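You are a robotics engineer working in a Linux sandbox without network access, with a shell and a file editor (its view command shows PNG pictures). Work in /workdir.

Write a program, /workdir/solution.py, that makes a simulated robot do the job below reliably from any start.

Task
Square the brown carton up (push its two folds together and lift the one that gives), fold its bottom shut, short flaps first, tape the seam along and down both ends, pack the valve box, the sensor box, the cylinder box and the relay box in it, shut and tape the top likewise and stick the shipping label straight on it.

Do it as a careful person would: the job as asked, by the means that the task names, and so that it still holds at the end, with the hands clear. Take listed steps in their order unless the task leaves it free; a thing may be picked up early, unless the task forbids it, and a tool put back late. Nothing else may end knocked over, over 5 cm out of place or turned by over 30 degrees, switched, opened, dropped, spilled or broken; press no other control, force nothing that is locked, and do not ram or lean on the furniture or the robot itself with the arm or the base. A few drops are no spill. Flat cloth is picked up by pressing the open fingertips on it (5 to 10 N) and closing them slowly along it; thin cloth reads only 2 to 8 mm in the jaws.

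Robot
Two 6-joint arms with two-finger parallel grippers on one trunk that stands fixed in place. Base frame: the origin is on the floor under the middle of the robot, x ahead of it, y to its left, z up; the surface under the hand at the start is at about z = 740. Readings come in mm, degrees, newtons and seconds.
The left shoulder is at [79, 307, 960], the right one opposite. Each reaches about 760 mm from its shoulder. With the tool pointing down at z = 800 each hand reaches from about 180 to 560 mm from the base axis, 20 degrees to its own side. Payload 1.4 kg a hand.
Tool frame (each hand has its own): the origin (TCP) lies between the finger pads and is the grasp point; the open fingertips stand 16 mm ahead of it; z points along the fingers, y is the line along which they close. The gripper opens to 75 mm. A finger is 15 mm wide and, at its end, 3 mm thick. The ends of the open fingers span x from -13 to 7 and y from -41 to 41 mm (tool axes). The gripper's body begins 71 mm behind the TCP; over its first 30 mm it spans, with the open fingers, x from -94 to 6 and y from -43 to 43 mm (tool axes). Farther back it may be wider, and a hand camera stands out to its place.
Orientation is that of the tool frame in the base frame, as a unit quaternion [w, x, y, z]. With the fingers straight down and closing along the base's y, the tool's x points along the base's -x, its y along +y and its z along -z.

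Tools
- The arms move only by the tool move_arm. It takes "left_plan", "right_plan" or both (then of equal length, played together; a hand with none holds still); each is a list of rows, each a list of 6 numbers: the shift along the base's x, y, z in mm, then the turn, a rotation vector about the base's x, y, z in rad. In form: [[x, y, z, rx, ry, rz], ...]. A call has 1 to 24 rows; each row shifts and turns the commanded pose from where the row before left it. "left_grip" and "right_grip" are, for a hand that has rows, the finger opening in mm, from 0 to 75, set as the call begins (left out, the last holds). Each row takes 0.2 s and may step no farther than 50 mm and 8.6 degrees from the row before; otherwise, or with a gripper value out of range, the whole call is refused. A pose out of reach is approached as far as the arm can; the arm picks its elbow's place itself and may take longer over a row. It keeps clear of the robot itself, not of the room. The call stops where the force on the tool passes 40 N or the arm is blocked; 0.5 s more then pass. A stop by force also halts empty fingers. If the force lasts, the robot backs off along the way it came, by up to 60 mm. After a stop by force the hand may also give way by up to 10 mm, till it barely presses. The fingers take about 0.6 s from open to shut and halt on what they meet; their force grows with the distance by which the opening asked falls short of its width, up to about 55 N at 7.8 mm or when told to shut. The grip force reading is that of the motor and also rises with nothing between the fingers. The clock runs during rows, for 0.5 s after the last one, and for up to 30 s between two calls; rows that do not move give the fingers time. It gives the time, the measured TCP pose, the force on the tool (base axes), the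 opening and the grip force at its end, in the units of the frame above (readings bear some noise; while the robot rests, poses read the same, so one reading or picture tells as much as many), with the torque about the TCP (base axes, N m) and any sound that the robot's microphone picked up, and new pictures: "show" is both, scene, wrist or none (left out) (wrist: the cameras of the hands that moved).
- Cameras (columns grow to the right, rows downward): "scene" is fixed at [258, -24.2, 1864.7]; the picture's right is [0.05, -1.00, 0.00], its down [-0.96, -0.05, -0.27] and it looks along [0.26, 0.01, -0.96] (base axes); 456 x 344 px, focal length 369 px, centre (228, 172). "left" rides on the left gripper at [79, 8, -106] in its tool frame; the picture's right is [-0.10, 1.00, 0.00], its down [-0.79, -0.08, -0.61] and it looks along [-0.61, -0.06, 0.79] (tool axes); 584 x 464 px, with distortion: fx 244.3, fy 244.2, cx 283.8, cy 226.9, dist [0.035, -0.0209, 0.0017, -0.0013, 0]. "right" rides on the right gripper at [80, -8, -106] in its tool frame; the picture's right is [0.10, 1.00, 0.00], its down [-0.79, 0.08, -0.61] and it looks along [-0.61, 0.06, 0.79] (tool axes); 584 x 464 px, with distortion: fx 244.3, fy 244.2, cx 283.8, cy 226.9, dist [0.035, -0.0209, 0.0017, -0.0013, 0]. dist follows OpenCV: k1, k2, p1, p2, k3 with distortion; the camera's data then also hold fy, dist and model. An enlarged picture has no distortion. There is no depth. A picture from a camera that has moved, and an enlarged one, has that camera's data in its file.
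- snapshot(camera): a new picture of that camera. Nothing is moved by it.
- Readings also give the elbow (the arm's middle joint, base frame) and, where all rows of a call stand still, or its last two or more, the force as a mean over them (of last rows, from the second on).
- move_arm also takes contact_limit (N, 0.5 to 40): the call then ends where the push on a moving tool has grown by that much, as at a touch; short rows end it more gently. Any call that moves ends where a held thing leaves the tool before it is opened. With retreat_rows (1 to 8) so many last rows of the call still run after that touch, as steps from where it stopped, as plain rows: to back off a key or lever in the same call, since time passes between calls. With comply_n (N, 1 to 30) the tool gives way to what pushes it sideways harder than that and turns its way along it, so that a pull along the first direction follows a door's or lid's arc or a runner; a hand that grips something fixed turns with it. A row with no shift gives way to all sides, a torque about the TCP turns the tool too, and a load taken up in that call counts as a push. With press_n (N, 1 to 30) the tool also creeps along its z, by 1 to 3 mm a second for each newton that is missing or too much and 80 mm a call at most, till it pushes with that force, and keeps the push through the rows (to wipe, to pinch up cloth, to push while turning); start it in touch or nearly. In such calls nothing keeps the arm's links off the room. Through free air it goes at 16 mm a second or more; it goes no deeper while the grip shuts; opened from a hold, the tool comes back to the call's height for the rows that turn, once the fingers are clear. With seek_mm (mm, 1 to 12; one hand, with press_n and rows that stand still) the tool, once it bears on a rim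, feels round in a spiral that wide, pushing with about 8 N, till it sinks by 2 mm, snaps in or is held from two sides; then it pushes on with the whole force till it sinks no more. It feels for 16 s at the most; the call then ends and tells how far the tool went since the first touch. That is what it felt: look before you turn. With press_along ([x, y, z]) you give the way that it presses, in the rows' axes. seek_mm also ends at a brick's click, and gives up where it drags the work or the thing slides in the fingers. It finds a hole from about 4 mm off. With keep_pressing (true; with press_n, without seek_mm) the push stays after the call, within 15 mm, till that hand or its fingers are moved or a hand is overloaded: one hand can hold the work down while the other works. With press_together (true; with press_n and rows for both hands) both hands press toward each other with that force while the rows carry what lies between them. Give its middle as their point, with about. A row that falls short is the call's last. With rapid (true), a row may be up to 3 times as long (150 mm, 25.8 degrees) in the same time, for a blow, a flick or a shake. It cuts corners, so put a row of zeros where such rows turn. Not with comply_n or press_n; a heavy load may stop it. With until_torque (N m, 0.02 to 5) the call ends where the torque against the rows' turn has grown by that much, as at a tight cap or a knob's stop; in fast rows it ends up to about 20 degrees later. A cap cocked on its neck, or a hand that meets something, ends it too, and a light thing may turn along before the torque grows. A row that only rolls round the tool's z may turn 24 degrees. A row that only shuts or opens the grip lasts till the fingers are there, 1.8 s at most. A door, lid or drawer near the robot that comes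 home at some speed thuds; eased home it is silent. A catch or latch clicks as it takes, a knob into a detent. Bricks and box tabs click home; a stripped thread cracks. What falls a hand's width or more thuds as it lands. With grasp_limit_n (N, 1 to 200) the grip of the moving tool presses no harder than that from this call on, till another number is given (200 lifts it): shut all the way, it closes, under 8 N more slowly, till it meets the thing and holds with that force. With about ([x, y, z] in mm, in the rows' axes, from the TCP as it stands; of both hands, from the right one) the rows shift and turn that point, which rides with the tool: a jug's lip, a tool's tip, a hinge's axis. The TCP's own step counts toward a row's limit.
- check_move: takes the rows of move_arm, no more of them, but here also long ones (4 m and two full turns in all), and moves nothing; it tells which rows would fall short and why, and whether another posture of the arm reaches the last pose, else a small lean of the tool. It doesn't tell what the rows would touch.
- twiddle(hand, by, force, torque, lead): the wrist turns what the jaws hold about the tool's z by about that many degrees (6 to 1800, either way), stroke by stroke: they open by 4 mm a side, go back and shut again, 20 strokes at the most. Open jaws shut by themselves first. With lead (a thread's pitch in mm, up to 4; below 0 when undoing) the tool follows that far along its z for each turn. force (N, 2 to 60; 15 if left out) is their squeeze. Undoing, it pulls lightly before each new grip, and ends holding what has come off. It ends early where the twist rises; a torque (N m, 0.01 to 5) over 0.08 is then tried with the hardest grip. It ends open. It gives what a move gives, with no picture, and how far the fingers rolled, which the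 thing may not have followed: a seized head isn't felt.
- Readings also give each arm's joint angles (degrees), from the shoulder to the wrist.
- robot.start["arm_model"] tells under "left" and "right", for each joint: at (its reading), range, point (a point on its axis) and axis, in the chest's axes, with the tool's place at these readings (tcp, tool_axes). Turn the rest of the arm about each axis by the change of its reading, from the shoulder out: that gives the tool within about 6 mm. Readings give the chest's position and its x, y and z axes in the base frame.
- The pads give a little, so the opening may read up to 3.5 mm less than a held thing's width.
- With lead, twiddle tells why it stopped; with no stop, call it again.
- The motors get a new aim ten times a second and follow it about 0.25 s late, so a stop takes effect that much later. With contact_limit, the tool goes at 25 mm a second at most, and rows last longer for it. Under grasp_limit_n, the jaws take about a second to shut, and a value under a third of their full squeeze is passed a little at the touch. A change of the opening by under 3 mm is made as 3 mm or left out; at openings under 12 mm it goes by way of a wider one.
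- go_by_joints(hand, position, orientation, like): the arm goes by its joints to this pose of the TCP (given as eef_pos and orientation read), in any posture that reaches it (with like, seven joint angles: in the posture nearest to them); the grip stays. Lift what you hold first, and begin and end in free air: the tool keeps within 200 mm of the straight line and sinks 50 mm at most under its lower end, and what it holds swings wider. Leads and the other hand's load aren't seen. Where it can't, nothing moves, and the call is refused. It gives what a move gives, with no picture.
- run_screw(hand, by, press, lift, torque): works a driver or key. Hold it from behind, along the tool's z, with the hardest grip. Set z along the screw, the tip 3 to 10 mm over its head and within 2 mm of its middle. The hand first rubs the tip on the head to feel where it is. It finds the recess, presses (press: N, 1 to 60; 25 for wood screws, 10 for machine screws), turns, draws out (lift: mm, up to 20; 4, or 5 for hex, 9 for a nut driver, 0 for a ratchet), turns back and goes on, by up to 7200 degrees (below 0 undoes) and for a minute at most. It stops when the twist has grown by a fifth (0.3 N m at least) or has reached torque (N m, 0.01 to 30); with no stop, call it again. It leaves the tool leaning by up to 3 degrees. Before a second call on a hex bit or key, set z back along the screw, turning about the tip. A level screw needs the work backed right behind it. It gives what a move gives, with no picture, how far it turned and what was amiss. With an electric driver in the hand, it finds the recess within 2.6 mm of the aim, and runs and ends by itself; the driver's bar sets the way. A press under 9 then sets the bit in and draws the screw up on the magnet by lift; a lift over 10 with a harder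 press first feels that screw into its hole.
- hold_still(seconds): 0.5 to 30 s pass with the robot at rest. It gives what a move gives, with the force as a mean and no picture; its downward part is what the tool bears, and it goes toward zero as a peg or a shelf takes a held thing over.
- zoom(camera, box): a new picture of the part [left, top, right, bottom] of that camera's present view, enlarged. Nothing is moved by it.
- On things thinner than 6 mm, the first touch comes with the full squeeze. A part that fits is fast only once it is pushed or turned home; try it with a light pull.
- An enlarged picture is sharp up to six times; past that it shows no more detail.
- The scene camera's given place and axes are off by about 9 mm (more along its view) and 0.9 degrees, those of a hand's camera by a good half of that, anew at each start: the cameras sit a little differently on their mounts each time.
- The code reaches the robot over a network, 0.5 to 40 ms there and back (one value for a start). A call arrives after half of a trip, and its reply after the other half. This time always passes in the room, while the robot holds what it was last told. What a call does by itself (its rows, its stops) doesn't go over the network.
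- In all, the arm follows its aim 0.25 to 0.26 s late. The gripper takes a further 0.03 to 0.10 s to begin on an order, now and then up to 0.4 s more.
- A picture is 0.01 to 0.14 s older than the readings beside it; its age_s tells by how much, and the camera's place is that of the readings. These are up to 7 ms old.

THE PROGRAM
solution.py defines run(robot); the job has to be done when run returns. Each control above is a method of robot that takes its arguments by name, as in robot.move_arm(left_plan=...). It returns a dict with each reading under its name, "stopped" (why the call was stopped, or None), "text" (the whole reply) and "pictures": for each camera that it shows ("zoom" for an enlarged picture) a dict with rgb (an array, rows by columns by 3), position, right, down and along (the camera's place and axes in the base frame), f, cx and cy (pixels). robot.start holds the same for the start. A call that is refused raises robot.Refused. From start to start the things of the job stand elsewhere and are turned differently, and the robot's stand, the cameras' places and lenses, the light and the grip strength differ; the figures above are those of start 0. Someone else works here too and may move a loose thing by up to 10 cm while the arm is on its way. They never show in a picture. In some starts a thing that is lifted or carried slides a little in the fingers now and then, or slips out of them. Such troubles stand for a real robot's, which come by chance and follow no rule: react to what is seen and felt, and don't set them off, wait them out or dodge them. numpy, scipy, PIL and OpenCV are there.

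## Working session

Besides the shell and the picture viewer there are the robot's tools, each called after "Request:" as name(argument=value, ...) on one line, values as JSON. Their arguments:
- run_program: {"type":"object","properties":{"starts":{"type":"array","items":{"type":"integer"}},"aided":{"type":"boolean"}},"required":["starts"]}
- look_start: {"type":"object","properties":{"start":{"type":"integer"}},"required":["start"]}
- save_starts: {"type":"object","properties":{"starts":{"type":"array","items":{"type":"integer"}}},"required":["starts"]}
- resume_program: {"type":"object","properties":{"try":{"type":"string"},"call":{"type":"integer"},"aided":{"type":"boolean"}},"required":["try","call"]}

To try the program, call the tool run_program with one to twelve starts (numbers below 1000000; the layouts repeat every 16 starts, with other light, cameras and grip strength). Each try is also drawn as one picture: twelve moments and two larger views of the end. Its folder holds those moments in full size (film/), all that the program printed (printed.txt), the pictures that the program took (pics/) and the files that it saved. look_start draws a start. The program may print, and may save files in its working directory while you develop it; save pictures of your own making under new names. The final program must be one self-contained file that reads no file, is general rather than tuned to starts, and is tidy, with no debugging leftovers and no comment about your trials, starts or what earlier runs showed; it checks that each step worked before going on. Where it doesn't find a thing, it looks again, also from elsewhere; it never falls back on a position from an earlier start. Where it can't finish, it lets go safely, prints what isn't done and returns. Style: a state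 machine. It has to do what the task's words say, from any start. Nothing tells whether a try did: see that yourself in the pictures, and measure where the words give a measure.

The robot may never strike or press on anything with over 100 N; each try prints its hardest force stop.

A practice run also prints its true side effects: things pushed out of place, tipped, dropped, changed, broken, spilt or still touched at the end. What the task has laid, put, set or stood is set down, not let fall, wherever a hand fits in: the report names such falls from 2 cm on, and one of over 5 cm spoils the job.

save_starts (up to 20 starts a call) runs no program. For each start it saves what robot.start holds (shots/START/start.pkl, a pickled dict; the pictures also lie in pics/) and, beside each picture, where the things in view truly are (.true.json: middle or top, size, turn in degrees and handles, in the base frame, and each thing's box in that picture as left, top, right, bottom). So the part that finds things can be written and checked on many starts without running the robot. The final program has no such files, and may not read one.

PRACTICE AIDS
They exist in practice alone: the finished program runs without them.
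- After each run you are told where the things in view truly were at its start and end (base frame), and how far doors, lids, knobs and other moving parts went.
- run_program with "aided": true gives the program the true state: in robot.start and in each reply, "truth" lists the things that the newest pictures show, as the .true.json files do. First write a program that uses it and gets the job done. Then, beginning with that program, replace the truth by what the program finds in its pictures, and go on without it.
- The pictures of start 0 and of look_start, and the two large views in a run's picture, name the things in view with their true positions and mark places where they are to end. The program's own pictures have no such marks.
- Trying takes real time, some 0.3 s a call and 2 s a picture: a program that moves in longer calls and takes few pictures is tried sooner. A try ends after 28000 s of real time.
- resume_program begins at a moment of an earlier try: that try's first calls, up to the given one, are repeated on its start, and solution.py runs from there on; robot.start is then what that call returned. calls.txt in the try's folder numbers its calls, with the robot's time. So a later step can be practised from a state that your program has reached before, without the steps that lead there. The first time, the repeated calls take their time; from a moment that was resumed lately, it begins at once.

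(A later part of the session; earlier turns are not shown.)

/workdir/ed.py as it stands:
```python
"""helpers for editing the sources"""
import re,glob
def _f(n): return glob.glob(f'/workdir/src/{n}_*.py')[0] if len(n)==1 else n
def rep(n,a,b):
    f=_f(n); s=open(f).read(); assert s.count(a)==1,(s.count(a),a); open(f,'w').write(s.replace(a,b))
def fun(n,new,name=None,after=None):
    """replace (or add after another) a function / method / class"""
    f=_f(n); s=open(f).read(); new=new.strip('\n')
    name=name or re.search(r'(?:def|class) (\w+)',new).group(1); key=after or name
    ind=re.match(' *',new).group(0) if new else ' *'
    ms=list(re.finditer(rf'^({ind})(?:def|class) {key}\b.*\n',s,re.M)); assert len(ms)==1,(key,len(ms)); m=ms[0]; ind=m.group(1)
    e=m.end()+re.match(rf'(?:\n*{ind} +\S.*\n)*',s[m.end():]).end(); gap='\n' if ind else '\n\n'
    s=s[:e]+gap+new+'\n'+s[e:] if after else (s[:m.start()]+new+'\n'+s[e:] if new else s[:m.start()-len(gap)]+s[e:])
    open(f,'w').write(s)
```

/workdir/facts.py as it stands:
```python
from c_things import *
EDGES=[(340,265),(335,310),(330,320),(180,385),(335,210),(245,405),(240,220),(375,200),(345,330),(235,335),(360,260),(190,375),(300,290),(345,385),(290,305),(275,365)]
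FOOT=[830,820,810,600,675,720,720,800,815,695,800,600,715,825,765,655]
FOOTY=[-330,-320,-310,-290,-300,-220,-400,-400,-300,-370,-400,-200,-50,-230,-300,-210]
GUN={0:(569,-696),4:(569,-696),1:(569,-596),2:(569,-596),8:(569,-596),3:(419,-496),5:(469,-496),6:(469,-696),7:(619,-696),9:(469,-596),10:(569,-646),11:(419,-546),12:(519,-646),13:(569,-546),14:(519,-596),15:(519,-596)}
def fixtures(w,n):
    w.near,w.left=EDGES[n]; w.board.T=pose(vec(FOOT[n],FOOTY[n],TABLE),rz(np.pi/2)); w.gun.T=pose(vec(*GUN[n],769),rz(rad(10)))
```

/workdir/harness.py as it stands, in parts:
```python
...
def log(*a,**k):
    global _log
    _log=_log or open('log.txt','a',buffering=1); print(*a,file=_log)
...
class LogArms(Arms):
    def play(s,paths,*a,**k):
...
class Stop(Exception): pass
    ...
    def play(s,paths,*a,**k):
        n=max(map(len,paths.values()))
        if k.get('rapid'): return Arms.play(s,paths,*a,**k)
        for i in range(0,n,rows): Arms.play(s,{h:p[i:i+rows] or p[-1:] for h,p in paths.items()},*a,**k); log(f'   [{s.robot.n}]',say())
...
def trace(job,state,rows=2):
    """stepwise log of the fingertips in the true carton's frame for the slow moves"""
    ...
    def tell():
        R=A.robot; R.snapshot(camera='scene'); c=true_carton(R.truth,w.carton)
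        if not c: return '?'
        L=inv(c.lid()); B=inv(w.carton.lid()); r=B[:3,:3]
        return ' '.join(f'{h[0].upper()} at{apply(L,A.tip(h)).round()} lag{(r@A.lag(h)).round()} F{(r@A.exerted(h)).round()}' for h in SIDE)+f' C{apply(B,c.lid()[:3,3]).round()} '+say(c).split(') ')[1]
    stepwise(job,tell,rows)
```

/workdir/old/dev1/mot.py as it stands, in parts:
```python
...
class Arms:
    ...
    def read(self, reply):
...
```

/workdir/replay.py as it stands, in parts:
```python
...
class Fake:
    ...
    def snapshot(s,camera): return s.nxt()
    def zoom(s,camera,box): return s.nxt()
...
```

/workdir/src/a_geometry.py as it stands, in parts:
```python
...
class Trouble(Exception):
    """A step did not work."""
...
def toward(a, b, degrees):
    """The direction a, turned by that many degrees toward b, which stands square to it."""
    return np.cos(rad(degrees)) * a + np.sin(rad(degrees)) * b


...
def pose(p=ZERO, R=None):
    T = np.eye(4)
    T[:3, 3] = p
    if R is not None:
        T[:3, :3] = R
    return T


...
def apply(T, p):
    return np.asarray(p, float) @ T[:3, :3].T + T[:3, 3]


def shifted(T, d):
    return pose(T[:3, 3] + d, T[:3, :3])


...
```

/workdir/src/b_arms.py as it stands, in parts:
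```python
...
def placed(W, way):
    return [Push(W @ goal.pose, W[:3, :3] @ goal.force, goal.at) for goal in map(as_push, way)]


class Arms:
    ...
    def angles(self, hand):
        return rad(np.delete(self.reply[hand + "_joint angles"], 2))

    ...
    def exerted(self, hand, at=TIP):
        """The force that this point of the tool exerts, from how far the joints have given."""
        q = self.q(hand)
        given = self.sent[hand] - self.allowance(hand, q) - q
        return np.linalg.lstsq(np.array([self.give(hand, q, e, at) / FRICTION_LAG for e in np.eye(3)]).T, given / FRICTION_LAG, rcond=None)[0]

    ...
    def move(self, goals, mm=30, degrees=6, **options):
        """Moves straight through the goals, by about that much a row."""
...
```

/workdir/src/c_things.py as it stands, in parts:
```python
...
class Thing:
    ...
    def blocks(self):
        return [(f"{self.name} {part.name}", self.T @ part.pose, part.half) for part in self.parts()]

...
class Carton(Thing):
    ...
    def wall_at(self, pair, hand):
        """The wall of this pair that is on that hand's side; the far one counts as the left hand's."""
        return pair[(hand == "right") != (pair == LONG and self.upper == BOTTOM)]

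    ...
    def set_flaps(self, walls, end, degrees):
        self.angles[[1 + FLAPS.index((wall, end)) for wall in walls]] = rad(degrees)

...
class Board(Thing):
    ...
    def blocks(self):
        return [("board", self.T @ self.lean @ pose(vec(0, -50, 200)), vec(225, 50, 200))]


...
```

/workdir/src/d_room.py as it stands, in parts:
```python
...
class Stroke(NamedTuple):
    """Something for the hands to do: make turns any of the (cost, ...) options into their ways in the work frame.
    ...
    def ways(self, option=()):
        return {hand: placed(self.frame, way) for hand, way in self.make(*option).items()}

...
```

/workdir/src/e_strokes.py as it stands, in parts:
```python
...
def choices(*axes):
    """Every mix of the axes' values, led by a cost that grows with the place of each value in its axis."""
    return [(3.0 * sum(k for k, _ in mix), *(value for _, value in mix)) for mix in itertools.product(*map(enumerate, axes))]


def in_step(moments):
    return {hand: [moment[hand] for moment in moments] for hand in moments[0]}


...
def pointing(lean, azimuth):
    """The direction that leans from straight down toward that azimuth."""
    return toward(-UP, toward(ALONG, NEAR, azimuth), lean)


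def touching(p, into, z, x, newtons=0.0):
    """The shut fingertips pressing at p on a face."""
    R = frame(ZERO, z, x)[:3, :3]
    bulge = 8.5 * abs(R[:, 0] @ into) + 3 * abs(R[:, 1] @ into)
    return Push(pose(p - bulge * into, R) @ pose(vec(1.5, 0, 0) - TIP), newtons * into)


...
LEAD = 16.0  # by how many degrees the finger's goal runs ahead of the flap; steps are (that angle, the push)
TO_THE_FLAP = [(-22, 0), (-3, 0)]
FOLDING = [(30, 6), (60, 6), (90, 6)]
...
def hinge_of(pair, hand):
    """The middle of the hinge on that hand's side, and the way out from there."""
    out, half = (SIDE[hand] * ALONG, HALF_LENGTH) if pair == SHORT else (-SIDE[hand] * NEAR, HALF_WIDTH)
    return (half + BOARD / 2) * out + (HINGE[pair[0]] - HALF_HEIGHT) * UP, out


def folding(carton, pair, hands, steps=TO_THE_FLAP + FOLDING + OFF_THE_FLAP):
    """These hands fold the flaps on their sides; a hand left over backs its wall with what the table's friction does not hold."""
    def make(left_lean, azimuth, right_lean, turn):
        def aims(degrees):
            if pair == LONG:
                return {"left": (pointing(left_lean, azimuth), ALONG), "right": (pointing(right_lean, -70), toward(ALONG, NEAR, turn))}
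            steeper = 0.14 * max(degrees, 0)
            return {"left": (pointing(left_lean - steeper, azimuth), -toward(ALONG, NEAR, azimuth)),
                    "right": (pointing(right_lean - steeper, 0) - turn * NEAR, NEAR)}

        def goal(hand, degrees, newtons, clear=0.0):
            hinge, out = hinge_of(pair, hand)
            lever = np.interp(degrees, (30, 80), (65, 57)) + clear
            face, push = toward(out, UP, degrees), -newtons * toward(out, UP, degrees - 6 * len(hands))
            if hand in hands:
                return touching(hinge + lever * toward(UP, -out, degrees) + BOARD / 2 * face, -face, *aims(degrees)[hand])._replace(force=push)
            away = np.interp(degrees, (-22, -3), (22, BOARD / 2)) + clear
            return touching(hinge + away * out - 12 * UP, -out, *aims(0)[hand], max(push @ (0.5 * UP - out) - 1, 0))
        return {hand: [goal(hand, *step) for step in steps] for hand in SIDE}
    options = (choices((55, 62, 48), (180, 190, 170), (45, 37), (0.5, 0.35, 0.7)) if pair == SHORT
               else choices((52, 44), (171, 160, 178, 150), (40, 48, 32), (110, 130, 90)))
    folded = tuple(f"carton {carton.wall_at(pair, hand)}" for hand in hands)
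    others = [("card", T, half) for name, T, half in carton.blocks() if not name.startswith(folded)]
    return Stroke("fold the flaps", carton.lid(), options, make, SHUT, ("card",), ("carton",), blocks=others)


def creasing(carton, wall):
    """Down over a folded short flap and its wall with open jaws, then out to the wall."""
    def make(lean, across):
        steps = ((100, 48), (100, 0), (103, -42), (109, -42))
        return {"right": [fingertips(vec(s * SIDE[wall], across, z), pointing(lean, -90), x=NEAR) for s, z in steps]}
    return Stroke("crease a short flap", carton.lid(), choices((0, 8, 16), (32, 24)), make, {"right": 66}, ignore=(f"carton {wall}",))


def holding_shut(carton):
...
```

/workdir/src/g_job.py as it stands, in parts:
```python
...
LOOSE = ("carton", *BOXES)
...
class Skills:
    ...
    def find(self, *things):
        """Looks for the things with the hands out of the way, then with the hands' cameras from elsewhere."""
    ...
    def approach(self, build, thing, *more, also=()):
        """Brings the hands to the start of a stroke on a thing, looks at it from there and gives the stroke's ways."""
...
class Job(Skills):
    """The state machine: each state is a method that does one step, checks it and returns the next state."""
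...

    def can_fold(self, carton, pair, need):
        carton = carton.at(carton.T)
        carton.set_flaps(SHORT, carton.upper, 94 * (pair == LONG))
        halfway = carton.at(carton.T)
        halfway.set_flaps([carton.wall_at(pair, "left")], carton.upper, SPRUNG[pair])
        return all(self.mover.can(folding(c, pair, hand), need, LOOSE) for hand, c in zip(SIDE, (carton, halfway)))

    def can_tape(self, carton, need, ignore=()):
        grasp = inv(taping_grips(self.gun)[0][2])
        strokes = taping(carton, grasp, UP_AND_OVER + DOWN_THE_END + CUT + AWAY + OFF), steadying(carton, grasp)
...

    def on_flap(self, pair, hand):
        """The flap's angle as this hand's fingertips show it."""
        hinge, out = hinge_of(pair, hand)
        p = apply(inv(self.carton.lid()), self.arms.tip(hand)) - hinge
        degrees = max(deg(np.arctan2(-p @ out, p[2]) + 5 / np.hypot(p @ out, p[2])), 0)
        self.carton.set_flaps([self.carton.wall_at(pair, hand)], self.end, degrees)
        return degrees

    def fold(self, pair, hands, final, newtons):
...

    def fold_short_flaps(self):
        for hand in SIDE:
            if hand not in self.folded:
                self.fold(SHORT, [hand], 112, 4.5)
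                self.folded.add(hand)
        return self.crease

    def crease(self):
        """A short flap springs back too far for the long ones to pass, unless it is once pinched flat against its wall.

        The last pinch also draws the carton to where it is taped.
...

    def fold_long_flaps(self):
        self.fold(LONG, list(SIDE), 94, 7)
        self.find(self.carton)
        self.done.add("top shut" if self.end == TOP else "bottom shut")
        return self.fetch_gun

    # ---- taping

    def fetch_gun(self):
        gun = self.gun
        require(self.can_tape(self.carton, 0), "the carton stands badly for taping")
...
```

```bash
cd /workdir && cat > /tmp/e.py <<'E'
from ed import *
fun('e','''
def folding(carton, pair, hands, steps=TO_THE_FLAP + FOLDING + OFF_THE_FLAP):
    """These hands fold the flaps on their sides in turn, while the other hand keeps the carton from sliding and tipping.

    For a short flap it backs its wall; for the near long flap it backs the far one, and for that it bears on the near one.
    """
    def make(left_lean, azimuth, right_lean, turn):
        def aims(degrees):
            if pair == LONG:
                return {"left": (pointing(left_lean, azimuth), ALONG), "right": (pointing(right_lean, -70), toward(ALONG, NEAR, turn))}
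            steeper = 0.14 * max(degrees, 0)
            return {"left": (pointing(left_lean - steeper, azimuth), -toward(ALONG, NEAR, azimuth)),
                    "right": (pointing(right_lean - steeper, 0) - turn * NEAR, NEAR)}

        def on_flap(hand, degrees, newtons, lever):
            hinge, out = hinge_of(pair, hand)
            face, push = toward(out, UP, degrees), -newtons * toward(out, UP, degrees - 6)
            return touching(hinge + lever * toward(UP, -out, degrees) + BOARD / 2 * face, -face, *aims(degrees)[hand])._replace(force=push)

        def moment(hand, degrees, newtons, clear=0.0):
            other, push = OTHER[hand], on_flap(hand, degrees, newtons, np.interp(degrees, (30, 80), (LEVER[pair], 57)) + clear)
            hinge, out = hinge_of(pair, other)
            if pair == SHORT:
                back = touching(hinge + (np.interp(degrees, (-22, -3), (22, BOARD / 2)) + clear) * out - 12 * UP, -out, *aims(0)[other])
            else:
                back = on_flap(other, min(degrees, newtons), 0, 40) if hand == "right" else on_flap(other, 93, 14, 57)
            return {hand: push, other: back._replace(force=back.force - max(push.force @ (out + 0.4 * UP) - 0.7, 0) * out)}
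        return in_step([moment(hand, *step) for hand in hands for step in steps])
    options = (choices((55, 62, 48), (180, 190, 170), (45, 37), (0.5, 0.35, 0.7)) if pair == SHORT
               else choices((52, 44), (171, 160, 178, 150), (40, 48, 32), (110, 130, 90)))
    folded = tuple(f"carton {carton.wall_at(pair, hand)}" for hand in hands)
    others = [("card", T, half) for name, T, half in carton.blocks() if not name.startswith(folded)]
    return Stroke("fold the flaps", carton.lid(), options, make, SHUT, ("card",), ("carton",), blocks=others)
''')
rep('e','TO_THE_FLAP = [(-22','LEVER = {SHORT: 65.0, LONG: 58.0}\nTO_THE_FLAP = [(-22')
fun('g','''
    def can_fold(self, carton, pair, need):
        carton = carton.at(carton.T)
        carton.set_flaps(SHORT, carton.upper, 94 * (pair == LONG))
        halfway = carton.at(carton.T)
        halfway.set_flaps(["left"], carton.upper, SPRUNG[SHORT])
        turns = [(carton, ["right", "left"])] if pair == LONG else [(carton, ["left"]), (halfway, ["right"])]
        return all(self.mover.can(folding(c, pair, hands), need, LOOSE) for c, hands in turns)
''')
fun('g','''
    def on_flap(self, pair, hand):
        """The angle of this hand's fingertips about its flap's hinge, and their distance from it."""
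        hinge, out = hinge_of(pair, hand)
        p = apply(inv(self.carton.lid()), self.arms.tip(hand)) - hinge
        lever = np.hypot(p @ out, p[2])
        return max(deg(np.arctan2(-p @ out, p[2]) + 5 / lever), 0), lever
''')
fun('g','''
    def fold(self, pair, hand, final):
        """Flaps differ, the arms are soft and the carton slides, so each push starts from where they have got to."""
        arms, carton, other = self.arms, self.carton, OTHER[hand]
        arms.move(folding(carton, pair, [hand], TO_THE_FLAP[1:]).ways(self.chosen), mm=10)
        first, sag = carton.at(carton.T), {h: pose(arms.lag(h) * UP) for h in SIDE}
        out = first.lid()[:3, :3] @ hinge_of(pair, other)[1]

        def push(*step):
            arms.move({h: placed(sag[h], folding(c, pair, [hand], [step]).ways(self.chosen)[h]) for h, c in ((hand, carton), (other, first))}, mm=10)
        newtons, got = 3.5, 0
        for _ in range(16):
            aim = min(got + LEAD, final)
            push(aim, newtons)
            carton.T = shifted(first.T, max(-arms.lag(other) @ out, 0) * out)
            got, lever = self.on_flap(pair, hand)
            newtons = np.clip(newtons + 0.1 * (aim - got), 2, 11)
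            slipped = lever > FLAP + 8 or max(norm(arms.lag(h)) for h in SIDE) > 40
            if got > final - 9 or slipped:
                break
        if got < final - 22 or slipped:
            arms.move({h: arms.now(h) for h in SIDE})
            arms.move({h: shifted(arms.aim(h), (carton.lid()[2, 3] + FLAP + 12 - arms.tip(h)[2]) * UP) for h in (SIDE if pair == LONG else [hand])}, mm=14)
            carton.set_flaps([carton.wall_at(pair, hand)], self.end, min(got / 2, SPRUNG[pair]))
            raise Trouble("a flap did not fold")
        push(final, newtons + 1)
        carton.set_flaps([carton.wall_at(pair, hand)], self.end, SPRUNG[pair])
''')
fun('g','''
    def fold_short_flaps(self):
        for hand in SIDE:
            if hand not in self.folded:
                self.approach(folding, self.carton, SHORT, [hand])
                self.fold(SHORT, hand, 112)
                self.arms.move(folding(self.carton, SHORT, [hand], OFF_THE_FLAP).ways(self.chosen), mm=14)
                self.folded.add(hand)
        return self.crease
''')
fun('g','''
    def fold_long_flaps(self):
        self.approach(folding, self.carton, LONG, ["right", "left"])
        for hand in ("right", "left"):
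            self.fold(LONG, hand, 94)
        self.arms.move({hand: folding(self.carton, LONG, [hand], OFF_THE_FLAP).ways(self.chosen)[hand] for hand in SIDE}, mm=14)
        self.find(self.carton)
        self.done.add("top shut" if self.end == TOP else "bottom shut")
        return self.fetch_gun
''')
E
PYTHONPATH=. python /tmp/e.py
cat > solution.py <<'E'
import sys; sys.path.insert(0,'/workdir')
from harness import *
def run(robot):
    fold=Job.fold
    def f2(s,*a):
        p=LogArms.play; trace(s,None,24)
        try: fold(s,*a)
        finally: LogArms.play=p
    Job.fold=f2
    def first(j): j.folded=set()
    play(robot,resume=('066_start7',85) if robot.start['time']>130 else ('066_start5',49),first=first,until='fetch_gun',mishaps=1)
E
```

```text
(no output)
```

Request:
resume_program(try="066_start7", call=85, aided=true)

```text
start 7: the program ran to its end; ended at 199 s after 72 calls; force stops 0; side effects: none; picture: runs/074_start7/film.png
truly, at the start (base frame, mm): brown carton middle [547.0, -290.0, 742.0], turned -105.0 degrees; valve box middle [527.0, 158.0, 758.0], turned -95.0 degrees; brown carton inside top [504.0, -278.0, 818.0], turned -105.0 degrees; sensor box middle [637.0, -102.0, 754.0], turned 167.0 degrees; cylinder box middle [498.0, 29.0, 756.0], turned 55.0 degrees; relay box middle [664.0, 148.0, 757.0], turned 91.0 degrees; shipping label middle [740.0, -58.0, 815.0], turned -75.0 degrees; brown carton front bottom flap middle [461.0, -266.0, 742.0], turned to 0.0 degrees (shut 90.0, open 0.0); brown carton back bottom flap middle [421.0, -411.0, 751.0], turned to 0.0 degrees (shut 90.0, open 0.0); brown carton left bottom flap middle [474.0, -234.0, 748.0], turned to 0.0 degrees (shut 90.0, open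 0.0); brown carton back wall middle [507.0, -434.0, 751.0], turned to 178.0 degrees (shut 90.0, open 0.0); brown carton left wall middle [556.0, -256.0, 748.0], turned to 2.0 degrees (shut 90.0, open 0.0); brown carton front top flap middle [632.0, -314.0, 742.0], turned to 0.0 degrees (shut 90.0, open 0.0); brown carton left top flap middle [638.0, -279.0, 748.0], turned to 0.0 degrees (shut 90.0, open 0.0); brown carton back top flap middle [592.0, -458.0, 751.0], turned to 0.0 degrees (shut 90.0, open 0.0)
truly, at the end (base frame, mm): brown carton middle [416.0, -212.0, 866.0], turned -35.0 degrees; valve box middle [527.0, 158.0, 758.0], turned -95.0 degrees; brown carton inside top [461.0, -150.0, 911.0], turned -35.0 degrees; sensor box middle [637.0, -102.0, 754.0], turned 167.0 degrees; cylinder box middle [426.0, 174.0, 756.0], turned 60.0 degrees; relay box middle [664.0, 148.0, 757.0], turned 91.0 degrees; shipping label middle [740.0, -58.0, 815.0], turned -75.0 degrees
truly, parts that move: brown carton front bottom flap turns from 90 (shut) to 0 (open) degrees: 0 at the start, -1.3 to 90.6 on the way, 53 at the end; brown carton back bottom flap turns from 90 (shut) to 0 (open) degrees: 0 at the start, 0 to 9.4 on the way, 1.6 at the end; brown carton left bottom flap turns from 90 (shut) to 0 (open) degrees: 0 at the start, 0 to 100.1 on the way, 100 at the end; brown carton back wall turns from 90 (shut) to 0 (open) degrees: 178 at the start, 91.4 to 178 on the way, 92.6 at the end; brown carton left wall turns from 90 (shut) to 0 (open) degrees: 2 at the start, 2 to 88.6 on the way, 87.4 at the end; brown carton front top flap turns from 90 (shut) to 0 (open) degrees: 0 at the start, -0.4 to 20.4 on the way, 9.4 at the end; brown carton left top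 flap turns from 90 (shut) to 0 (open) degrees: 0 at the start, 0 to 1.3 on the way, 1.2 at the end; brown carton back top flap turns from 90 (shut) to 0 (open) degrees: 0 at the start, -3.2 to 2.7 on the way, -1.4 at the end
fold_long_flaps: a flap did not fold
```

```bash
cd /workdir && ./lg 074_start7 | cut -c1-170 | sed -n 1,40p
```

```text
== [85] fold_long_flaps t155 wall0 pics0
 [86] approach t158 R lag[2 0 1] F[0 0 0] g0.0 
 [87] approach t161 L lag[1 -3 -2] F[1 -1 -1] g0.0 | (468,-151,866) y133 roll180 sq89 lb100 rb97
 [91] look rl cpu0.5 carton (470,-151,867) y132 roll-180 sq89 lb94 rb95 err [2.4 0.2 0.3] [-0.2 -0.1 -0.9] 319/323;
 [92] approach t163 R lag[3 -1 3] F[0 -1 1] g0.0 L lag[1 -3 7] F[0 0 0] g0.0 | (468,-151,866) y133 roll-180 sq89 lb100 rb97
 [93] L at[-3 -93 28] lag[-2 4 9] F[0 0 0] R at[4 84 53] lag[-1 0 2] F[0 0 0] C[2 5 0] y134 roll180 sq87 lb100 rb97
 [95] L at[-6 -77 34] lag[-6 3 11] F[-1 3 0] R at[3 72 53] lag[5 2 3] F[1 -3 0] C[2 -6 1] y140 roll180 sq87 lb100 rb97 fb9 bb7
 [97] L at[-6 -77 36] lag[-7 9 10] F[-2 3 0] R at[4 66 52] lag[4 -4 0] F[1 -5 -3] C[2 -9 0] y140 roll180 sq87 lb100 rb97 fb14 bb8
 [99] L at[-6 -76 36] lag[-7 10 11] F[-2 4 0] R at[4 55 48] lag[3 -3 0] F[1 -6 -4] C[2 -5 0] y140 roll-180 sq87 lb100 rb97 fb26 bb8 bt2
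 [101] L at[-6 -77 36] lag[-7 11 10] F[-1 3 0] R at[4 42 39] lag[1 -2 1] F[0 -4 -3] C[2 -3 0] y140 roll-180 sq87 lb100 rb97 fb41 bb8 bt2
 [103] L at[-6 -77 36] lag[-6 12 11] F[-1 2 0] R at[4 34 31] lag[0 -3 -2] F[0 -4 -5] C[2 -3 0] y140 roll180 sq87 lb100 rb97 fb54 bb8 bt3
 [105] L at[-6 -77 36] lag[-7 12 11] F[-1 1 0] R at[4 29 20] lag[-1 -3 0] F[0 -3 -5] C[2 -2 0] y140 roll180 sq87 lb100 rb97 fb70 bb8 bt3
 [107] L at[-6 -80 36] lag[-6 12 10] F[-1 2 0] R at[3 23 5] lag[-1 -3 4] F[0 -1 -5] C[2 1 0] y140 roll180 sq87 lb100 rb97 fb88 bb6
 [109] L at[-7 -81 36] lag[-6 13 10] F[-1 2 0] R at[1 18 4] lag[0 1 0] F[0 1 -6] C[1 2 0] y140 roll-180 sq87 lb100 rb97 fb91 bb6 ft2
 [111] L at[-13 -86 56] lag[-1 -1 -1] F[0 0 0] R at[2 18 1] lag[0 0 2] F[0 1 -12] C[2 2 0] y140 roll180 sq87 lb100 rb97 fb91 ft2
 [113] L at[-10 -76 49] lag[0 -6 5] F[-1 3 -1] R at[2 3 3] lag[0 1 3] F[0 -2 -12] C[-1 15 -1] y140 roll179 sq87 lb100 rb97 fb91 bb4 ft12
 [115] L at[-6 -76 37] lag[-5 -1 11] F[1 2 0] R at[1 -7 -1] lag[0 -3 8] F[0 0 -10] C[-2 30 -2] y142 roll179 sq87 lb100 rb97 fb91 bb3 ft18
 [117] L at[-6 -76 28] lag[-5 15 8] F[-1 3 -3] R at[1 -7 -2] lag[1 -5 10] F[0 1 -10] C[-2 29 -2] y142 roll178 sq87 lb100 rb97 fb91 bb7 ft18
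 [119] L at[-7 -75 26] lag[-4 22 1] F[-3 4 -5] R at[1 -7 -2] lag[0 -5 10] F[0 1 -10] C[-2 27 -2] y142 roll178 sq87 lb100 rb97 fb91 bb8 ft19
 [121] L at[-6 -73 25] lag[-4 22 -1] F[-4 4 -7] R at[1 -7 -2] lag[0 -5 10] F[0 1 -10] C[-2 27 -2] y142 roll178 sq87 lb100 rb97 fb91 bb9 ft19
 [123] L at[-7 -74 26] lag[-4 23 -4] F[-5 5 -9] R at[1 -8 -2] lag[0 -4 10] F[0 1 -9] C[-2 27 -2] y142 roll178 sq87 lb100 rb97 fb91 bb9 ft19
 [125] L at[-6 -73 25] lag[-5 20 -2] F[-4 5 -10] R at[1 -8 -3] lag[0 -6 10] F[0 1 -9] C[-2 29 -2] y142 roll178 sq87 lb100 rb97 fb91 bb8 ft20 bt-2
 [127] L at[-5 -72 24] lag[-5 20 -3] F[-5 6 -12] R at[0 -8 -3] lag[0 -6 11] F[0 1 -9] C[-2 28 -2] y142 roll178 sq87 lb100 rb97 fb91 bb9 ft20 bt-3
 [129] L at[-5 -72 23] lag[-6 21 -5] F[-6 6 -14] R at[1 -8 -3] lag[0 -6 11] F[0 1 -9] C[-2 28 -2] y142 roll178 sq87 lb100 rb97 fb91 bb9 ft20 bt-3
 [131] L at[-5 -72 23] lag[-6 22 -6] F[-6 6 -15] R at[1 -8 -3] lag[0 -6 11] F[0 1 -9] C[-2 28 -2] y142 roll178 sq87 lb100 rb97 fb91 bb9 ft20 bt-3
 [133] L at[-5 -72 23] lag[-6 22 -6] F[-6 6 -15] R at[1 -8 -3] lag[0 -6 11] F[0 1 -9] C[-2 28 -2] y142 roll178 sq87 lb100 rb97 fb91 bb9 ft20 bt-3
 [135] L at[-4 -72 23] lag[-6 22 -5] F[-6 6 -15] R at[1 -8 -3] lag[0 -6 11] F[0 1 -9] C[-2 28 -2] y142 roll178 sq87 lb100 rb97 fb91 bb9 ft20 bt-3
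 [137] L at[-5 -71 22] lag[-6 21 -6] F[-5 6 -14] R at[0 -8 -3] lag[0 -6 11] F[0 1 -9] C[-2 28 -2] y142 roll178 sq87 lb100 rb97 fb91 bb9 ft20 bt-3
 [139] L at[-5 -73 23] lag[-6 22 -7] F[-6 6 -15] R at[1 -8 -3] lag[0 -6 11] F[0 1 -9] C[-2 28 -2] y142 roll178 sq87 lb100 rb97 fb91 bb9 ft20 bt-3
 [141] L at[-4 -72 22] lag[-7 22 -5] F[-6 6 -15] R at[1 -8 -4] lag[0 -7 11] F[0 1 -9] C[-2 28 -2] y142 roll178 sq87 lb100 rb97 fb91 bb9 ft20 bt-3
 [143] L at[-4 -72 22] lag[-6 21 -6] F[-6 6 -15] R at[1 -8 -4] lag[0 -7 11] F[0 1 -9] C[-2 28 -2] y142 roll178 sq87 lb100 rb97 fb91 bb9 ft20 bt-3
 [145] L at[-6 -79 29] lag[1 8 -6] F[-2 1 -2] R at[2 -10 -1] lag[-1 2 -3] F[0 0 -1] C[-2 28 -2] y142 roll178 sq87 lb100 rb97 fb90 bb7 ft20
 [147] L at[-5 -71 77] lag[-1 8 1] F[-1 1 -1] R at[1 -2 80] lag[-1 2 2] F[0 1 0] C[0 20 4] y143 roll175 sq87 lb100 rb97 fb53 ft9
!! fold_long_flaps: a flap did not fold
 [149] back_off t191 L lag[-2 -3 -1] F[0 -1 -1] g0.0 R lag[0 0 0] F[0 0 0] g0.0 | (459,-161,870) y143 roll175 sq87 lb100 rb97 fb53 ft9
 search carton 0.36 (468,-142,867) y142 roll180 sq89 lb94 rb95 fb48 bb32
 refuted tape gun 12/55
 search tape gun 0.07 None
 [153] look lr cpu3.4 carton (464,-159,867) y142 roll179 sq88 lb94 rb95 fb48 bb8 rt2 ft6 bt-3 err [4.6 1.8 -3.9] [-3.1 2 -0.7] 237/323;
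 [154] park t198 L lag[3 0 -1] F[0 0 1] g0.0 R lag[2 -3 2] F[0 0 2] g0.0 | ?
```

```bash
cd /workdir && cat > solution.py <<'E'
import sys; sys.path.insert(0,'/workdir')
from harness import *
def run(robot):
    fold=Job.fold
    def f2(s,pair,hand,final):
        if hand=='right': return fold(s,pair,hand,final)
        trace(s,None,24); A=s.arms; c=s.carton; N=c.lid()[:3,1]
        w=folding(c,LONG,['left'],[(-3,0)]).ways(s.chosen); A.move(w,mm=10)
        L,R=w['left'][0],w['right'][0]
        for f in (1,2,2,2,3,3,3,4,4,4,5,5,5):
            log('f',f); A.move({'left':L._replace(force=f*N),'right':R._replace(force=-12*UP-f*N)})
        raise Stop
    Job.fold=f2
    play(robot,resume=('066_start7',85),until='fetch_gun',mishaps=1)
E
```

```text
(no output)
```

Request:
resume_program(try="066_start7", call=85, aided=true)

```text
start 7: the program ran to its end; ended at 183 s after 45 calls; force stops 0; side effects: pk carton back bottom is still touched; pk carton front bottom is still touched; picture: runs/075_start7/film.png
truly, at the start (base frame, mm): brown carton middle [547.0, -290.0, 742.0], turned -105.0 degrees; valve box middle [527.0, 158.0, 758.0], turned -95.0 degrees; brown carton inside top [504.0, -278.0, 818.0], turned -105.0 degrees; sensor box middle [637.0, -102.0, 754.0], turned 167.0 degrees; cylinder box middle [498.0, 29.0, 756.0], turned 55.0 degrees; relay box middle [664.0, 148.0, 757.0], turned 91.0 degrees; shipping label middle [740.0, -58.0, 815.0], turned -75.0 degrees; brown carton front bottom flap middle [461.0, -266.0, 742.0], turned to 0.0 degrees (shut 90.0, open 0.0); brown carton back bottom flap middle [421.0, -411.0, 751.0], turned to 0.0 degrees (shut 90.0, open 0.0); brown carton left bottom flap middle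 [474.0, -234.0, 748.0], turned to 0.0 degrees (shut 90.0, open 0.0); brown carton back wall middle [507.0, -434.0, 751.0], turned to 178.0 degrees (shut 90.0, open 0.0); brown carton left wall middle [556.0, -256.0, 748.0], turned to 2.0 degrees (shut 90.0, open 0.0); brown carton front top flap middle [632.0, -314.0, 742.0], turned to 0.0 degrees (shut 90.0, open 0.0); brown carton left top flap middle [638.0, -279.0, 748.0], turned to 0.0 degrees (shut 90.0, open 0.0); brown carton back top flap middle [592.0, -458.0, 751.0], turned to 0.0 degrees (shut 90.0, open 0.0)
truly, at the end (base frame, mm): brown carton middle [418.0, -204.0, 866.0], turned -41.0 degrees; valve box middle [527.0, 158.0, 758.0], turned -95.0 degrees; brown carton inside top [468.0, -145.0, 911.0], turned -41.0 degrees; sensor box middle [637.0, -102.0, 754.0], turned 167.0 degrees; cylinder box middle [426.0, 174.0, 756.0], turned 60.0 degrees; relay box middle [664.0, 148.0, 757.0], turned 91.0 degrees; shipping label middle [740.0, -58.0, 815.0], turned -75.0 degrees; brown carton back bottom flap middle [521.0, -93.0, 955.0], turned to 3.7 degrees (shut 90.0, open 0.0); brown carton front bottom flap middle [443.0, -175.0, 916.0], turned to 90.6 degrees (shut 90.0, open 0.0); brown carton right bottom flap middle [528.0, -195.0, 908.0], turned to 96.9 degrees (shut 90.0, open 0.0); brown carton left bottom flap middle [413.0, -100.0, 906.0], turned to 100.0 degrees (shut 90.0, open 0.0); brown carton back wall middle [523.0, -91.0, 866.0], turned to 92.6 degrees (shut 90.0, open 0.0); brown carton right wall middle [556.0, -220.0, 866.0], turned to 87.4 degrees (shut 90.0, open 0.0); brown carton front top flap middle [421.0, -200.0, 777.0], turned to 7.1 degrees (shut 90.0, open 0.0);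 brown carton back top flap middle [524.0, -91.0, 778.0], turned to -1.0 degrees (shut 90.0, open 0.0); brown carton right top flap middle [556.0, -220.0, 781.0], turned to -0.0 degrees (shut 90.0, open 0.0)
truly, parts that move: brown carton front bottom flap turns from 90 (shut) to 0 (open) degrees: 0 at the start, -1.3 to 90.6 on the way, 90.6 at the end; brown carton back bottom flap turns from 90 (shut) to 0 (open) degrees: 0 at the start, 0 to 9 on the way, 3.7 at the end; brown carton left bottom flap turns from 90 (shut) to 0 (open) degrees: 0 at the start, 0 to 100.1 on the way, 100 at the end; brown carton back wall turns from 90 (shut) to 0 (open) degrees: 178 at the start, 91.4 to 178 on the way, 92.6 at the end; brown carton left wall turns from 90 (shut) to 0 (open) degrees: 2 at the start, 2 to 88.6 on the way, 87.4 at the end; brown carton front top flap turns from 90 (shut) to 0 (open) degrees: 0 at the start, -0.4 to 7.1 on the way, 7.1 at the end; brown carton left top flap turns from 90 (shut) to 0 (open) degrees: 0 at the start, 0 to 1.3 on the way, 1.3 at the end; brown carton back top flap turns from 90 (shut) to 0 (open) degrees: 0 at the start, -1 to 1.6 on the way, -1 at the end
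```

```bash
cd /workdir && ./lg 075_start7 | cut -c1-170 | grep "L at\|^f" | tr '\n' ' ' | sed 's/ f /\nf /g'
```

```text
 [103] L at[-13 -86 54] lag[0 -1 1] F[0 0 0] R at[0 18 2] lag[0 0 1] F[0 0 -13] C[3 2 0] y139 roll180 sq87 lb100 rb97 fb91 ft2
f 1  [105] L at[-13 -82 55] lag[0 -4 0] F[0 1 0] R at[-1 16 3] lag[0 2 0] F[0 0 -11] C[3 2 0] y139 roll180 sq87 lb100 rb97 fb91 ft2
f 2  [107] L at[-13 -81 56] lag[0 -5 -1] F[-1 1 0] R at[-2 13 3] lag[2 5 0] F[0 0 -11] C[3 2 0] y139 roll180 sq87 lb100 rb97 fb91 ft2
f 2  [109] L at[-13 -80 55] lag[0 -6 0] F[0 1 0] R at[-2 13 3] lag[2 5 0] F[0 0 -11] C[3 2 0] y139 roll180 sq87 lb100 rb97 fb91 ft2
f 2  [111] L at[-13 -80 55] lag[0 -6 0] F[0 1 0] R at[-3 13 3] lag[2 6 0] F[0 0 -11] C[3 2 0] y139 roll180 sq87 lb100 rb97 fb91 ft2
f 3  [113] L at[-13 -79 55] lag[0 -8 0] F[-1 2 0] R at[-3 9 3] lag[2 8 0] F[0 0 -10] C[3 3 0] y139 roll180 sq87 lb100 rb97 fb91 bb3 ft3
f 3  [115] L at[-13 -79 55] lag[0 -8 0] F[-1 2 0] R at[-4 9 3] lag[2 8 0] F[0 0 -10] C[3 3 0] y139 roll180 sq87 lb100 rb97 fb91 bb3 ft3
f 3  [117] L at[-13 -79 55] lag[0 -8 0] F[-1 2 0] R at[-4 9 3] lag[2 8 0] F[0 0 -10] C[3 3 0] y139 roll180 sq87 lb100 rb97 fb91 bb3 ft3
f 4  [119] L at[-12 -78 55] lag[0 -11 0] F[-1 3 -1] R at[-4 7 3] lag[2 9 0] F[0 0 -10] C[3 5 0] y139 roll180 sq87 lb100 rb97 fb91 bb3 ft4
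f 4  [121] L at[-12 -78 55] lag[0 -11 0] F[-1 3 -1] R at[-4 6 4] lag[3 10 -1] F[0 0 -10] C[3 5 0] y139 roll180 sq87 lb100 rb97 fb91 bb3 ft4
f 4  [123] L at[-12 -78 55] lag[0 -11 0] F[-1 3 -1] R at[-4 6 4] lag[3 10 -1] F[0 0 -10] C[3 5 0] y139 roll180 sq87 lb100 rb97 fb91 bb3 ft4
f 5  [125] L at[-11 -77 56] lag[-1 -16 -1] F[-2 3 -2] R at[-6 0 3] lag[4 12 0] F[0 0 -10] C[2 9 -1] y139 roll180 sq87 lb100 rb97 fb91 bb4 ft7
f 5  [127] L at[-11 -77 56] lag[-1 -16 -1] F[-2 3 -2] R at[-6 0 3] lag[4 12 0] F[0 0 -10] C[2 9 -1] y139 roll180 sq87 lb100 rb97 fb91 bb4 ft7
f 5  [129] L at[-11 -77 56] lag[-1 -16 -1] F[-2 3 -2] R at[-6 0 3] lag[4 12 0] F[0 0 -10] C[2 9 -1] y139 roll180 sq87 lb100 rb97 fb91 bb4 ft7 
```

```bash
cd /workdir && cat > solution.py <<'E'
import sys; sys.path.insert(0,'/workdir')
from harness import *
def run(robot):
    fold=Job.fold
    def f2(s,pair,hand,final):
        if hand=='right': return fold(s,pair,hand,final)
        trace(s,None,24); A=s.arms; c=s.carton; N=c.lid()[:3,1]
        w=folding(c,LONG,['left'],[(-22,0)]).ways(s.chosen); A.move(w,mm=10)
        for lean,g in ((40,0),(40,30),(20,30),(0,30),(0,0)):
            def R(a,b): return placed(c.lid(),[touching(vec(a,b,0),-UP,pointing(lean,-90),NEAR,10)])
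            log('f',lean,g); A.move({'right':R(0,30)},grip={'right':g})
            for a,b in ((-20,30),(20,30)):
                A.move({'right':R(a,b)},mm=8)
        raise Stop
    Job.fold=f2
    play(robot,resume=('066_start7',85),until='fetch_gun',mishaps=1)
E
```

```text
(no output)
```

Request:
resume_program(try="066_start7", call=85, aided=true)

```text
start 7: the program ran to its end; ended at 209 s after 65 calls; force stops 0; side effects: none; picture: runs/076_start7/film.png
truly, at the start (base frame, mm): brown carton middle [547.0, -290.0, 742.0], turned -105.0 degrees; valve box middle [527.0, 158.0, 758.0], turned -95.0 degrees; brown carton inside top [504.0, -278.0, 818.0], turned -105.0 degrees; sensor box middle [637.0, -102.0, 754.0], turned 167.0 degrees; cylinder box middle [498.0, 29.0, 756.0], turned 55.0 degrees; relay box middle [664.0, 148.0, 757.0], turned 91.0 degrees; shipping label middle [740.0, -58.0, 815.0], turned -75.0 degrees; brown carton front bottom flap middle [461.0, -266.0, 742.0], turned to 0.0 degrees (shut 90.0, open 0.0); brown carton back bottom flap middle [421.0, -411.0, 751.0], turned to 0.0 degrees (shut 90.0, open 0.0); brown carton left bottom flap middle [474.0, -234.0, 748.0], turned to 0.0 degrees (shut 90.0, open 0.0); brown carton back wall middle [507.0, -434.0, 751.0], turned to 178.0 degrees (shut 90.0, open 0.0); brown carton left wall middle [556.0, -256.0, 748.0], turned to 2.0 degrees (shut 90.0, open 0.0); brown carton front top flap middle [632.0, -314.0, 742.0], turned to 0.0 degrees (shut 90.0, open 0.0); brown carton left top flap middle [638.0, -279.0, 748.0], turned to 0.0 degrees (shut 90.0, open 0.0); brown carton back top flap middle [592.0, -458.0, 751.0], turned to 0.0 degrees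 (shut 90.0, open 0.0)
truly, at the end (base frame, mm): brown carton middle [415.0, -196.0, 866.0], turned -48.0 degrees; valve box middle [527.0, 158.0, 758.0], turned -95.0 degrees; sensor box middle [637.0, -102.0, 754.0], turned 167.0 degrees; cylinder box middle [426.0, 174.0, 756.0], turned 60.0 degrees; relay box middle [664.0, 148.0, 757.0], turned 91.0 degrees; shipping label middle [740.0, -58.0, 815.0], turned -75.0 degrees; brown carton right wall middle [549.0, -230.0, 866.0], turned to 87.4 degrees (shut 90.0, open 0.0); brown carton left wall middle [400.0, -64.0, 866.0], turned to 87.4 degrees (shut 90.0, open 0.0); brown carton right bottom flap middle [525.0, -201.0, 909.0], turned to 96.8 degrees (shut 90.0, open 0.0); brown carton left top flap middle [400.0, -64.0, 782.0], turned to 1.2 degrees (shut 90.0, open 0.0); brown carton left bottom flap middle [423.0, -93.0, 907.0], turned to 99.9 degrees (shut 90.0, open 0.0); brown carton right top flap middle [549.0, -231.0, 782.0], turned to -0.0 degrees (shut 90.0, open 0.0); brown carton front bottom flap middle [437.0, -176.0, 940.0], turned to 53.3 degrees (shut 90.0, open 0.0); brown carton back wall middle [533.0, -98.0, 866.0], turned to 92.6 degrees (shut 90.0, open 0.0); brown carton front top flap middle [415.0, -196.0, 778.0], turned to 0.5 degrees (shut 90.0, open 0.0); brown carton back top flap middle [533.0, -99.0, 778.0], turned to 1.0 degrees (shut 90.0, open 0.0)
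truly, parts that move: brown carton front bottom flap turns from 90 (shut) to 0 (open) degrees: 0 at the start, -1.3 to 90.6 on the way, 53.3 at the end; brown carton back bottom flap turns from 90 (shut) to 0 (open) degrees: 0 at the start, 0 to 8.5 on the way, 1.3 at the end; brown carton left bottom flap turns from 90 (shut) to 0 (open) degrees: 0 at the start, 0 to 100.1 on the way, 99.9 at the end; brown carton back wall turns from 90 (shut) to 0 (open) degrees: 178 at the start, 91.4 to 178 on the way, 92.6 at the end; brown carton left wall turns from 90 (shut) to 0 (open) degrees: 2 at the start, 2 to 88.6 on the way, 87.4 at the end; brown carton front top flap turns from 90 (shut) to 0 (open) degrees: 0 at the start, -0.4 to 5.2 on the way, 0.5 at the end; brown carton left top flap turns from 90 (shut) to 0 (open) degrees: 0 at the start, 0 to 1.3 on the way, 1.2 at the end; brown carton back top flap turns from 90 (shut) to 0 (open) degrees: 0 at the start, -0.2 to 1.8 on the way, 1 at the end
fold_long_flaps: the arm was stopped (out of reach)
```

```bash
cd /workdir && ./lg 076_start7 | cut -c1-170 | grep "L at\|^f" | sed 's/L at.* R at/R at/'
```

```text
 [103] R at[2 16 2] lag[-1 1 1] F[0 1 -13] C[2 3 0] y140 roll180 sq87 lb100 rb97 fb91 ft2
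f 40 0
 [105] R at[6 21 4] lag[-4 3 1] F[-1 1 -10] C[1 7 0] y140 roll180 sq87 lb100 rb97 fb91 ft5
 [107] R at[4 22 2] lag[-22 2 3] F[-3 2 -8] C[1 7 0] y140 roll180 sq87 lb100 rb97 fb91 ft5
 [109] R at[9 20 4] lag[12 2 1] F[2 2 -8] C[2 8 0] y140 roll180 sq87 lb100 rb97 fb91 ft5
f 40 30
 [111] R at[-8 24 3] lag[3 1 2] F[1 1 -8] C[8 8 0] y141 roll180 sq87 lb100 rb97 fb91 ft3
 [113] R at[-10 25 3] lag[-14 1 2] F[-2 2 -7] C[8 7 0] y140 roll-180 sq87 lb100 rb97 fb91 ft3
 [115] R at[-4 24 4] lag[16 -1 -1] F[2 -1 -11] C[12 9 2] y141 roll179 sq87 lb100 rb97 fb91 ft3
f 20 30
 [117] R at[-7 23 2] lag[2 3 1] F[0 0 -10] C[9 7 0] y141 roll180 sq87 lb100 rb97 fb91 ft2
 [119] R at[-11 25 2] lag[-14 2 1] F[-2 1 -9] C[9 7 0] y141 roll180 sq87 lb100 rb97 fb91 ft2
 [121] R at[-5 22 3] lag[18 3 -1] F[3 0 -9] C[10 8 0] y140 roll180 sq87 lb100 rb97 fb91 ft2
f 0 30
 [124] R at[-5 22 2] lag[0 1 0] F[0 0 0] C[9 6 0] y141 roll-180 sq87 lb100 rb97 fb91
 [126] R at[14 49 60] lag[-14 -22 31] F[-1 -2 14] C[9 6 0] y140 roll180 sq88 lb100 rb97 fb53
 [137] R at[-148 -5 -47] lag[2 3 -6] F[0 0 0] C[1 1 0] y140 roll-180 sq88 lb100 rb97 fb53
 [143] R at[-119 7 -52] lag[-1 -1 -1] F[5 -2 1] C[0 -2 0] y143 roll-180 sq87 lb100 rb97 fb53
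 [145] R at[-144 13 -53] lag[1 0 -3] F[-1 -1 0] C[-8 3 0] y132 roll180 sq87 lb100 rb97 fb53
```

```bash
cd /workdir && python - <<'E'
import re
s=open('harness.py').read()
s=s.replace("F{(r@A.exerted(h)).round()}' for h in SIDE)","F{(r@A.exerted(h)).round()} W{(-r@A.reply[h+\"_wrist_force\"]).round()}' for h in SIDE)")
open('harness.py','w').write(s)
E
cat > solution.py <<'E'
import sys; sys.path.insert(0,'/workdir')
from harness import *
def run(robot):
    fold=Job.fold
    def f2(s,pair,hand,final):
        if hand=='right': return fold(s,pair,hand,final)
        trace(s,None,24); A=s.arms; c=s.carton; N=c.lid()[:3,1]
        w=folding(c,LONG,['left'],[(-3,0)]).ways(s.chosen); A.move(w,mm=10)
        L,R=w['left'][0],w['right'][0]
        for i,f in enumerate((0,3,5,3,0,-2,0,3,5)):
            A.move({'left':L._replace(force=max(f,0)*N),'right':R._replace(force=-12*UP-f*N)})
            log('f',f,deg(A.sent['right']-A.angles('right')).round(1),np.round(A.reply['right_ft_torque'],2))
            if i in(0,2,4): cv2.imwrite(f'h{i}.png',A.robot.zoom(camera='right',box=[184,150,384,310])['pictures']['zoom']['rgb'][...,::-1]); cv2.imwrite(f'l{i}.png',A.robot.snapshot(camera='left')['pictures']['left']['rgb'][...,::-1])
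        raise Stop
    Job.fold=f2
    play(robot,resume=('066_start7',85),until='fetch_gun',mishaps=1)
E
```

```text
(no output)
```

Request:
resume_program(try="066_start7", call=85, aided=true)

```text
start 7: the program ran to its end; ended at 180 s after 42 calls; force stops 0; side effects: pk carton back bottom is still touched; pk carton front bottom is still touched; picture: runs/077_start7/film.png
truly, at the start (base frame, mm): brown carton middle [547.0, -290.0, 742.0], turned -105.0 degrees; valve box middle [527.0, 158.0, 758.0], turned -95.0 degrees; brown carton inside top [504.0, -278.0, 818.0], turned -105.0 degrees; sensor box middle [637.0, -102.0, 754.0], turned 167.0 degrees; cylinder box middle [498.0, 29.0, 756.0], turned 55.0 degrees; relay box middle [664.0, 148.0, 757.0], turned 91.0 degrees; shipping label middle [740.0, -58.0, 815.0], turned -75.0 degrees; brown carton front bottom flap middle [461.0, -266.0, 742.0], turned to 0.0 degrees (shut 90.0, open 0.0); brown carton back bottom flap middle [421.0, -411.0, 751.0], turned to 0.0 degrees (shut 90.0, open 0.0); brown carton left bottom flap middle [474.0, -234.0, 748.0], turned to 0.0 degrees (shut 90.0, open 0.0); brown carton back wall middle [507.0, -434.0, 751.0], turned to 178.0 degrees (shut 90.0, open 0.0); brown carton left wall middle [556.0, -256.0, 748.0], turned to 2.0 degrees (shut 90.0, open 0.0); brown carton front top flap middle [632.0, -314.0, 742.0], turned to 0.0 degrees (shut 90.0, open 0.0); brown carton left top flap middle [638.0, -279.0, 748.0], turned to 0.0 degrees (shut 90.0, open 0.0); brown carton back top flap middle [592.0, -458.0, 751.0], turned to 0.0 degrees (shut 90.0, open 0.0)
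truly, at the end (base frame, mm): brown carton middle [420.0, -206.0, 866.0], turned -40.0 degrees; brown carton inside top [468.0, -147.0, 911.0], turned -40.0 degrees; sensor box middle [637.0, -102.0, 754.0], turned 167.0 degrees; cylinder box middle [426.0, 174.0, 756.0], turned 60.0 degrees; relay box middle [664.0, 148.0, 757.0], turned 91.0 degrees; shipping label middle [740.0, -58.0, 815.0], turned -75.0 degrees; brown carton back bottom flap middle [521.0, -93.0, 955.0], turned to 3.4 degrees (shut 90.0, open 0.0); brown carton front bottom flap middle [444.0, -176.0, 916.0], turned to 90.6 degrees (shut 90.0, open 0.0); brown carton right bottom flap middle [529.0, -195.0, 908.0], turned to 96.9 degrees (shut 90.0, open 0.0); brown carton left bottom flap middle [413.0, -102.0, 906.0], turned to 100.0 degrees (shut 90.0, open 0.0); brown carton back wall middle [522.0, -91.0, 866.0], turned to 92.6 degrees (shut 90.0, open 0.0); brown carton right wall middle [557.0, -220.0, 866.0], turned to 87.4 degrees (shut 90.0, open 0.0); brown carton front top flap middle [422.0, -202.0, 777.0], turned to 6.4 degrees (shut 90.0, open 0.0); brown carton back top flap middle [523.0, -91.0, 778.0], turned to -0.3 degrees (shut 90.0, open 0.0); brown carton right top flap middle [557.0, -220.0, 781.0], turned to -0.0 degrees (shut 90.0, open 0.0); label feeder middle [770.0, -50.0, 777.0], turned -75.0 degrees
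truly, parts that move: brown carton front bottom flap turns from 90 (shut) to 0 (open) degrees: 0 at the start, -1.3 to 90.6 on the way, 90.6 at the end; brown carton back bottom flap turns from 90 (shut) to 0 (open) degrees: 0 at the start, 0 to 8.4 on the way, 3.4 at the end; brown carton left bottom flap turns from 90 (shut) to 0 (open) degrees: 0 at the start, 0 to 100.1 on the way, 100 at the end; brown carton back wall turns from 90 (shut) to 0 (open) degrees: 178 at the start, 91.4 to 178 on the way, 92.6 at the end; brown carton left wall turns from 90 (shut) to 0 (open) degrees: 2 at the start, 2 to 88.6 on the way, 87.4 at the end; brown carton front top flap turns from 90 (shut) to 0 (open) degrees: 0 at the start, -0.4 to 6.4 on the way, 6.4 at the end; brown carton left top flap turns from 90 (shut) to 0 (open) degrees: 0 at the start, 0 to 1.3 on the way, 1.3 at the end; brown carton back top flap turns from 90 (shut) to 0 (open) degrees: 0 at the start, -0.8 to 2.4 on the way, -0.3 at the end
```

```bash
cd /workdir && ./lg 077_start7 | cut -c1-190 | grep "L at\|^f" | sed 's/L at.* R at/R at/; s/roll.*//'; cd runs/077_start7; python -c "
import cv2,numpy as np
a=[np.hstack([cv2.resize(cv2.imread(f'{k}{i}.png'),(520,410)) for i in (0,2,4)]) for k in 'hl']
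cv2.imwrite('/workdir/v/a.png',np.vstack(a))"
```

```text
 [102] R at[0 17 1] lag[1 0 2] F[0 0 -12] W[0 -2 -15] C[2 4 0] y140 
 [104] R at[0 16 1] lag[1 0 2] F[0 1 -10] W[0 -2 -13] C[2 4 0] y140 
f 0 [0 4.3 3 5.7 5.6 -1.3] [0 0.1 0]
 [108] R at[-3 10 2] lag[3 7 1] F[0 0 -11] W[-2 -5 -12] C[2 4 0] y140 
f 3 [0.2 3.8 2.5 4.7 5.4 -1.3] [0.1 0 0]
 [110] R at[-5 1 3] lag[4 11 1] F[0 -1 -10] W[-1 -1 -11] C[1 9 -1] y140 
f 5 [0.3 3.4 2.1 4.1 5 -1.1] [0.1 0 0]
 [114] R at[-5 1 3] lag[5 11 0] F[0 1 -10] W[0 0 -11] C[1 9 -1] y140 
f 3 [0.1 3.5 2.6 5.9 5.5 -1.1] [0.1 -0.1 -0.1]
 [116] R at[-5 5 1] lag[5 8 2] F[0 3 -11] W[0 1 -11] C[1 9 -1] y141 
f 0 [0 3.6 3 8.2 6.2 -1.1] [0.1 -0.2 0]
 [120] R at[-1 9 1] lag[1 4 2] F[0 4 -11] W[-3 -1 -15] C[1 8 -1] y140 
f -2 [-0.3 3.8 3.4 8.5 6.9 -1.2] [0.1 -0.2 -0.1]
 [122] R at[-1 8 1] lag[1 4 2] F[0 2 -11] W[-1 -2 -13] C[1 8 -1] y140 
f 0 [0 3.8 3.1 6.7 6.4 -1.2] [0.1 0 0]
 [124] R at[-2 6 3] lag[2 8 1] F[0 0 -10] W[-2 -3 -12] C[1 7 -1] y140 
f 3 [0.1 3.6 2.7 4.6 5.7 -1.2] [0.1 0 0]
 [126] R at[-5 1 3] lag[4 11 1] F[0 -1 -10] W[-1 -3 -11] C[1 9 -1] y140 
f 5 [0.3 3.5 2 4 4.9 -1.3] [0.1 0.1 0.1]
```

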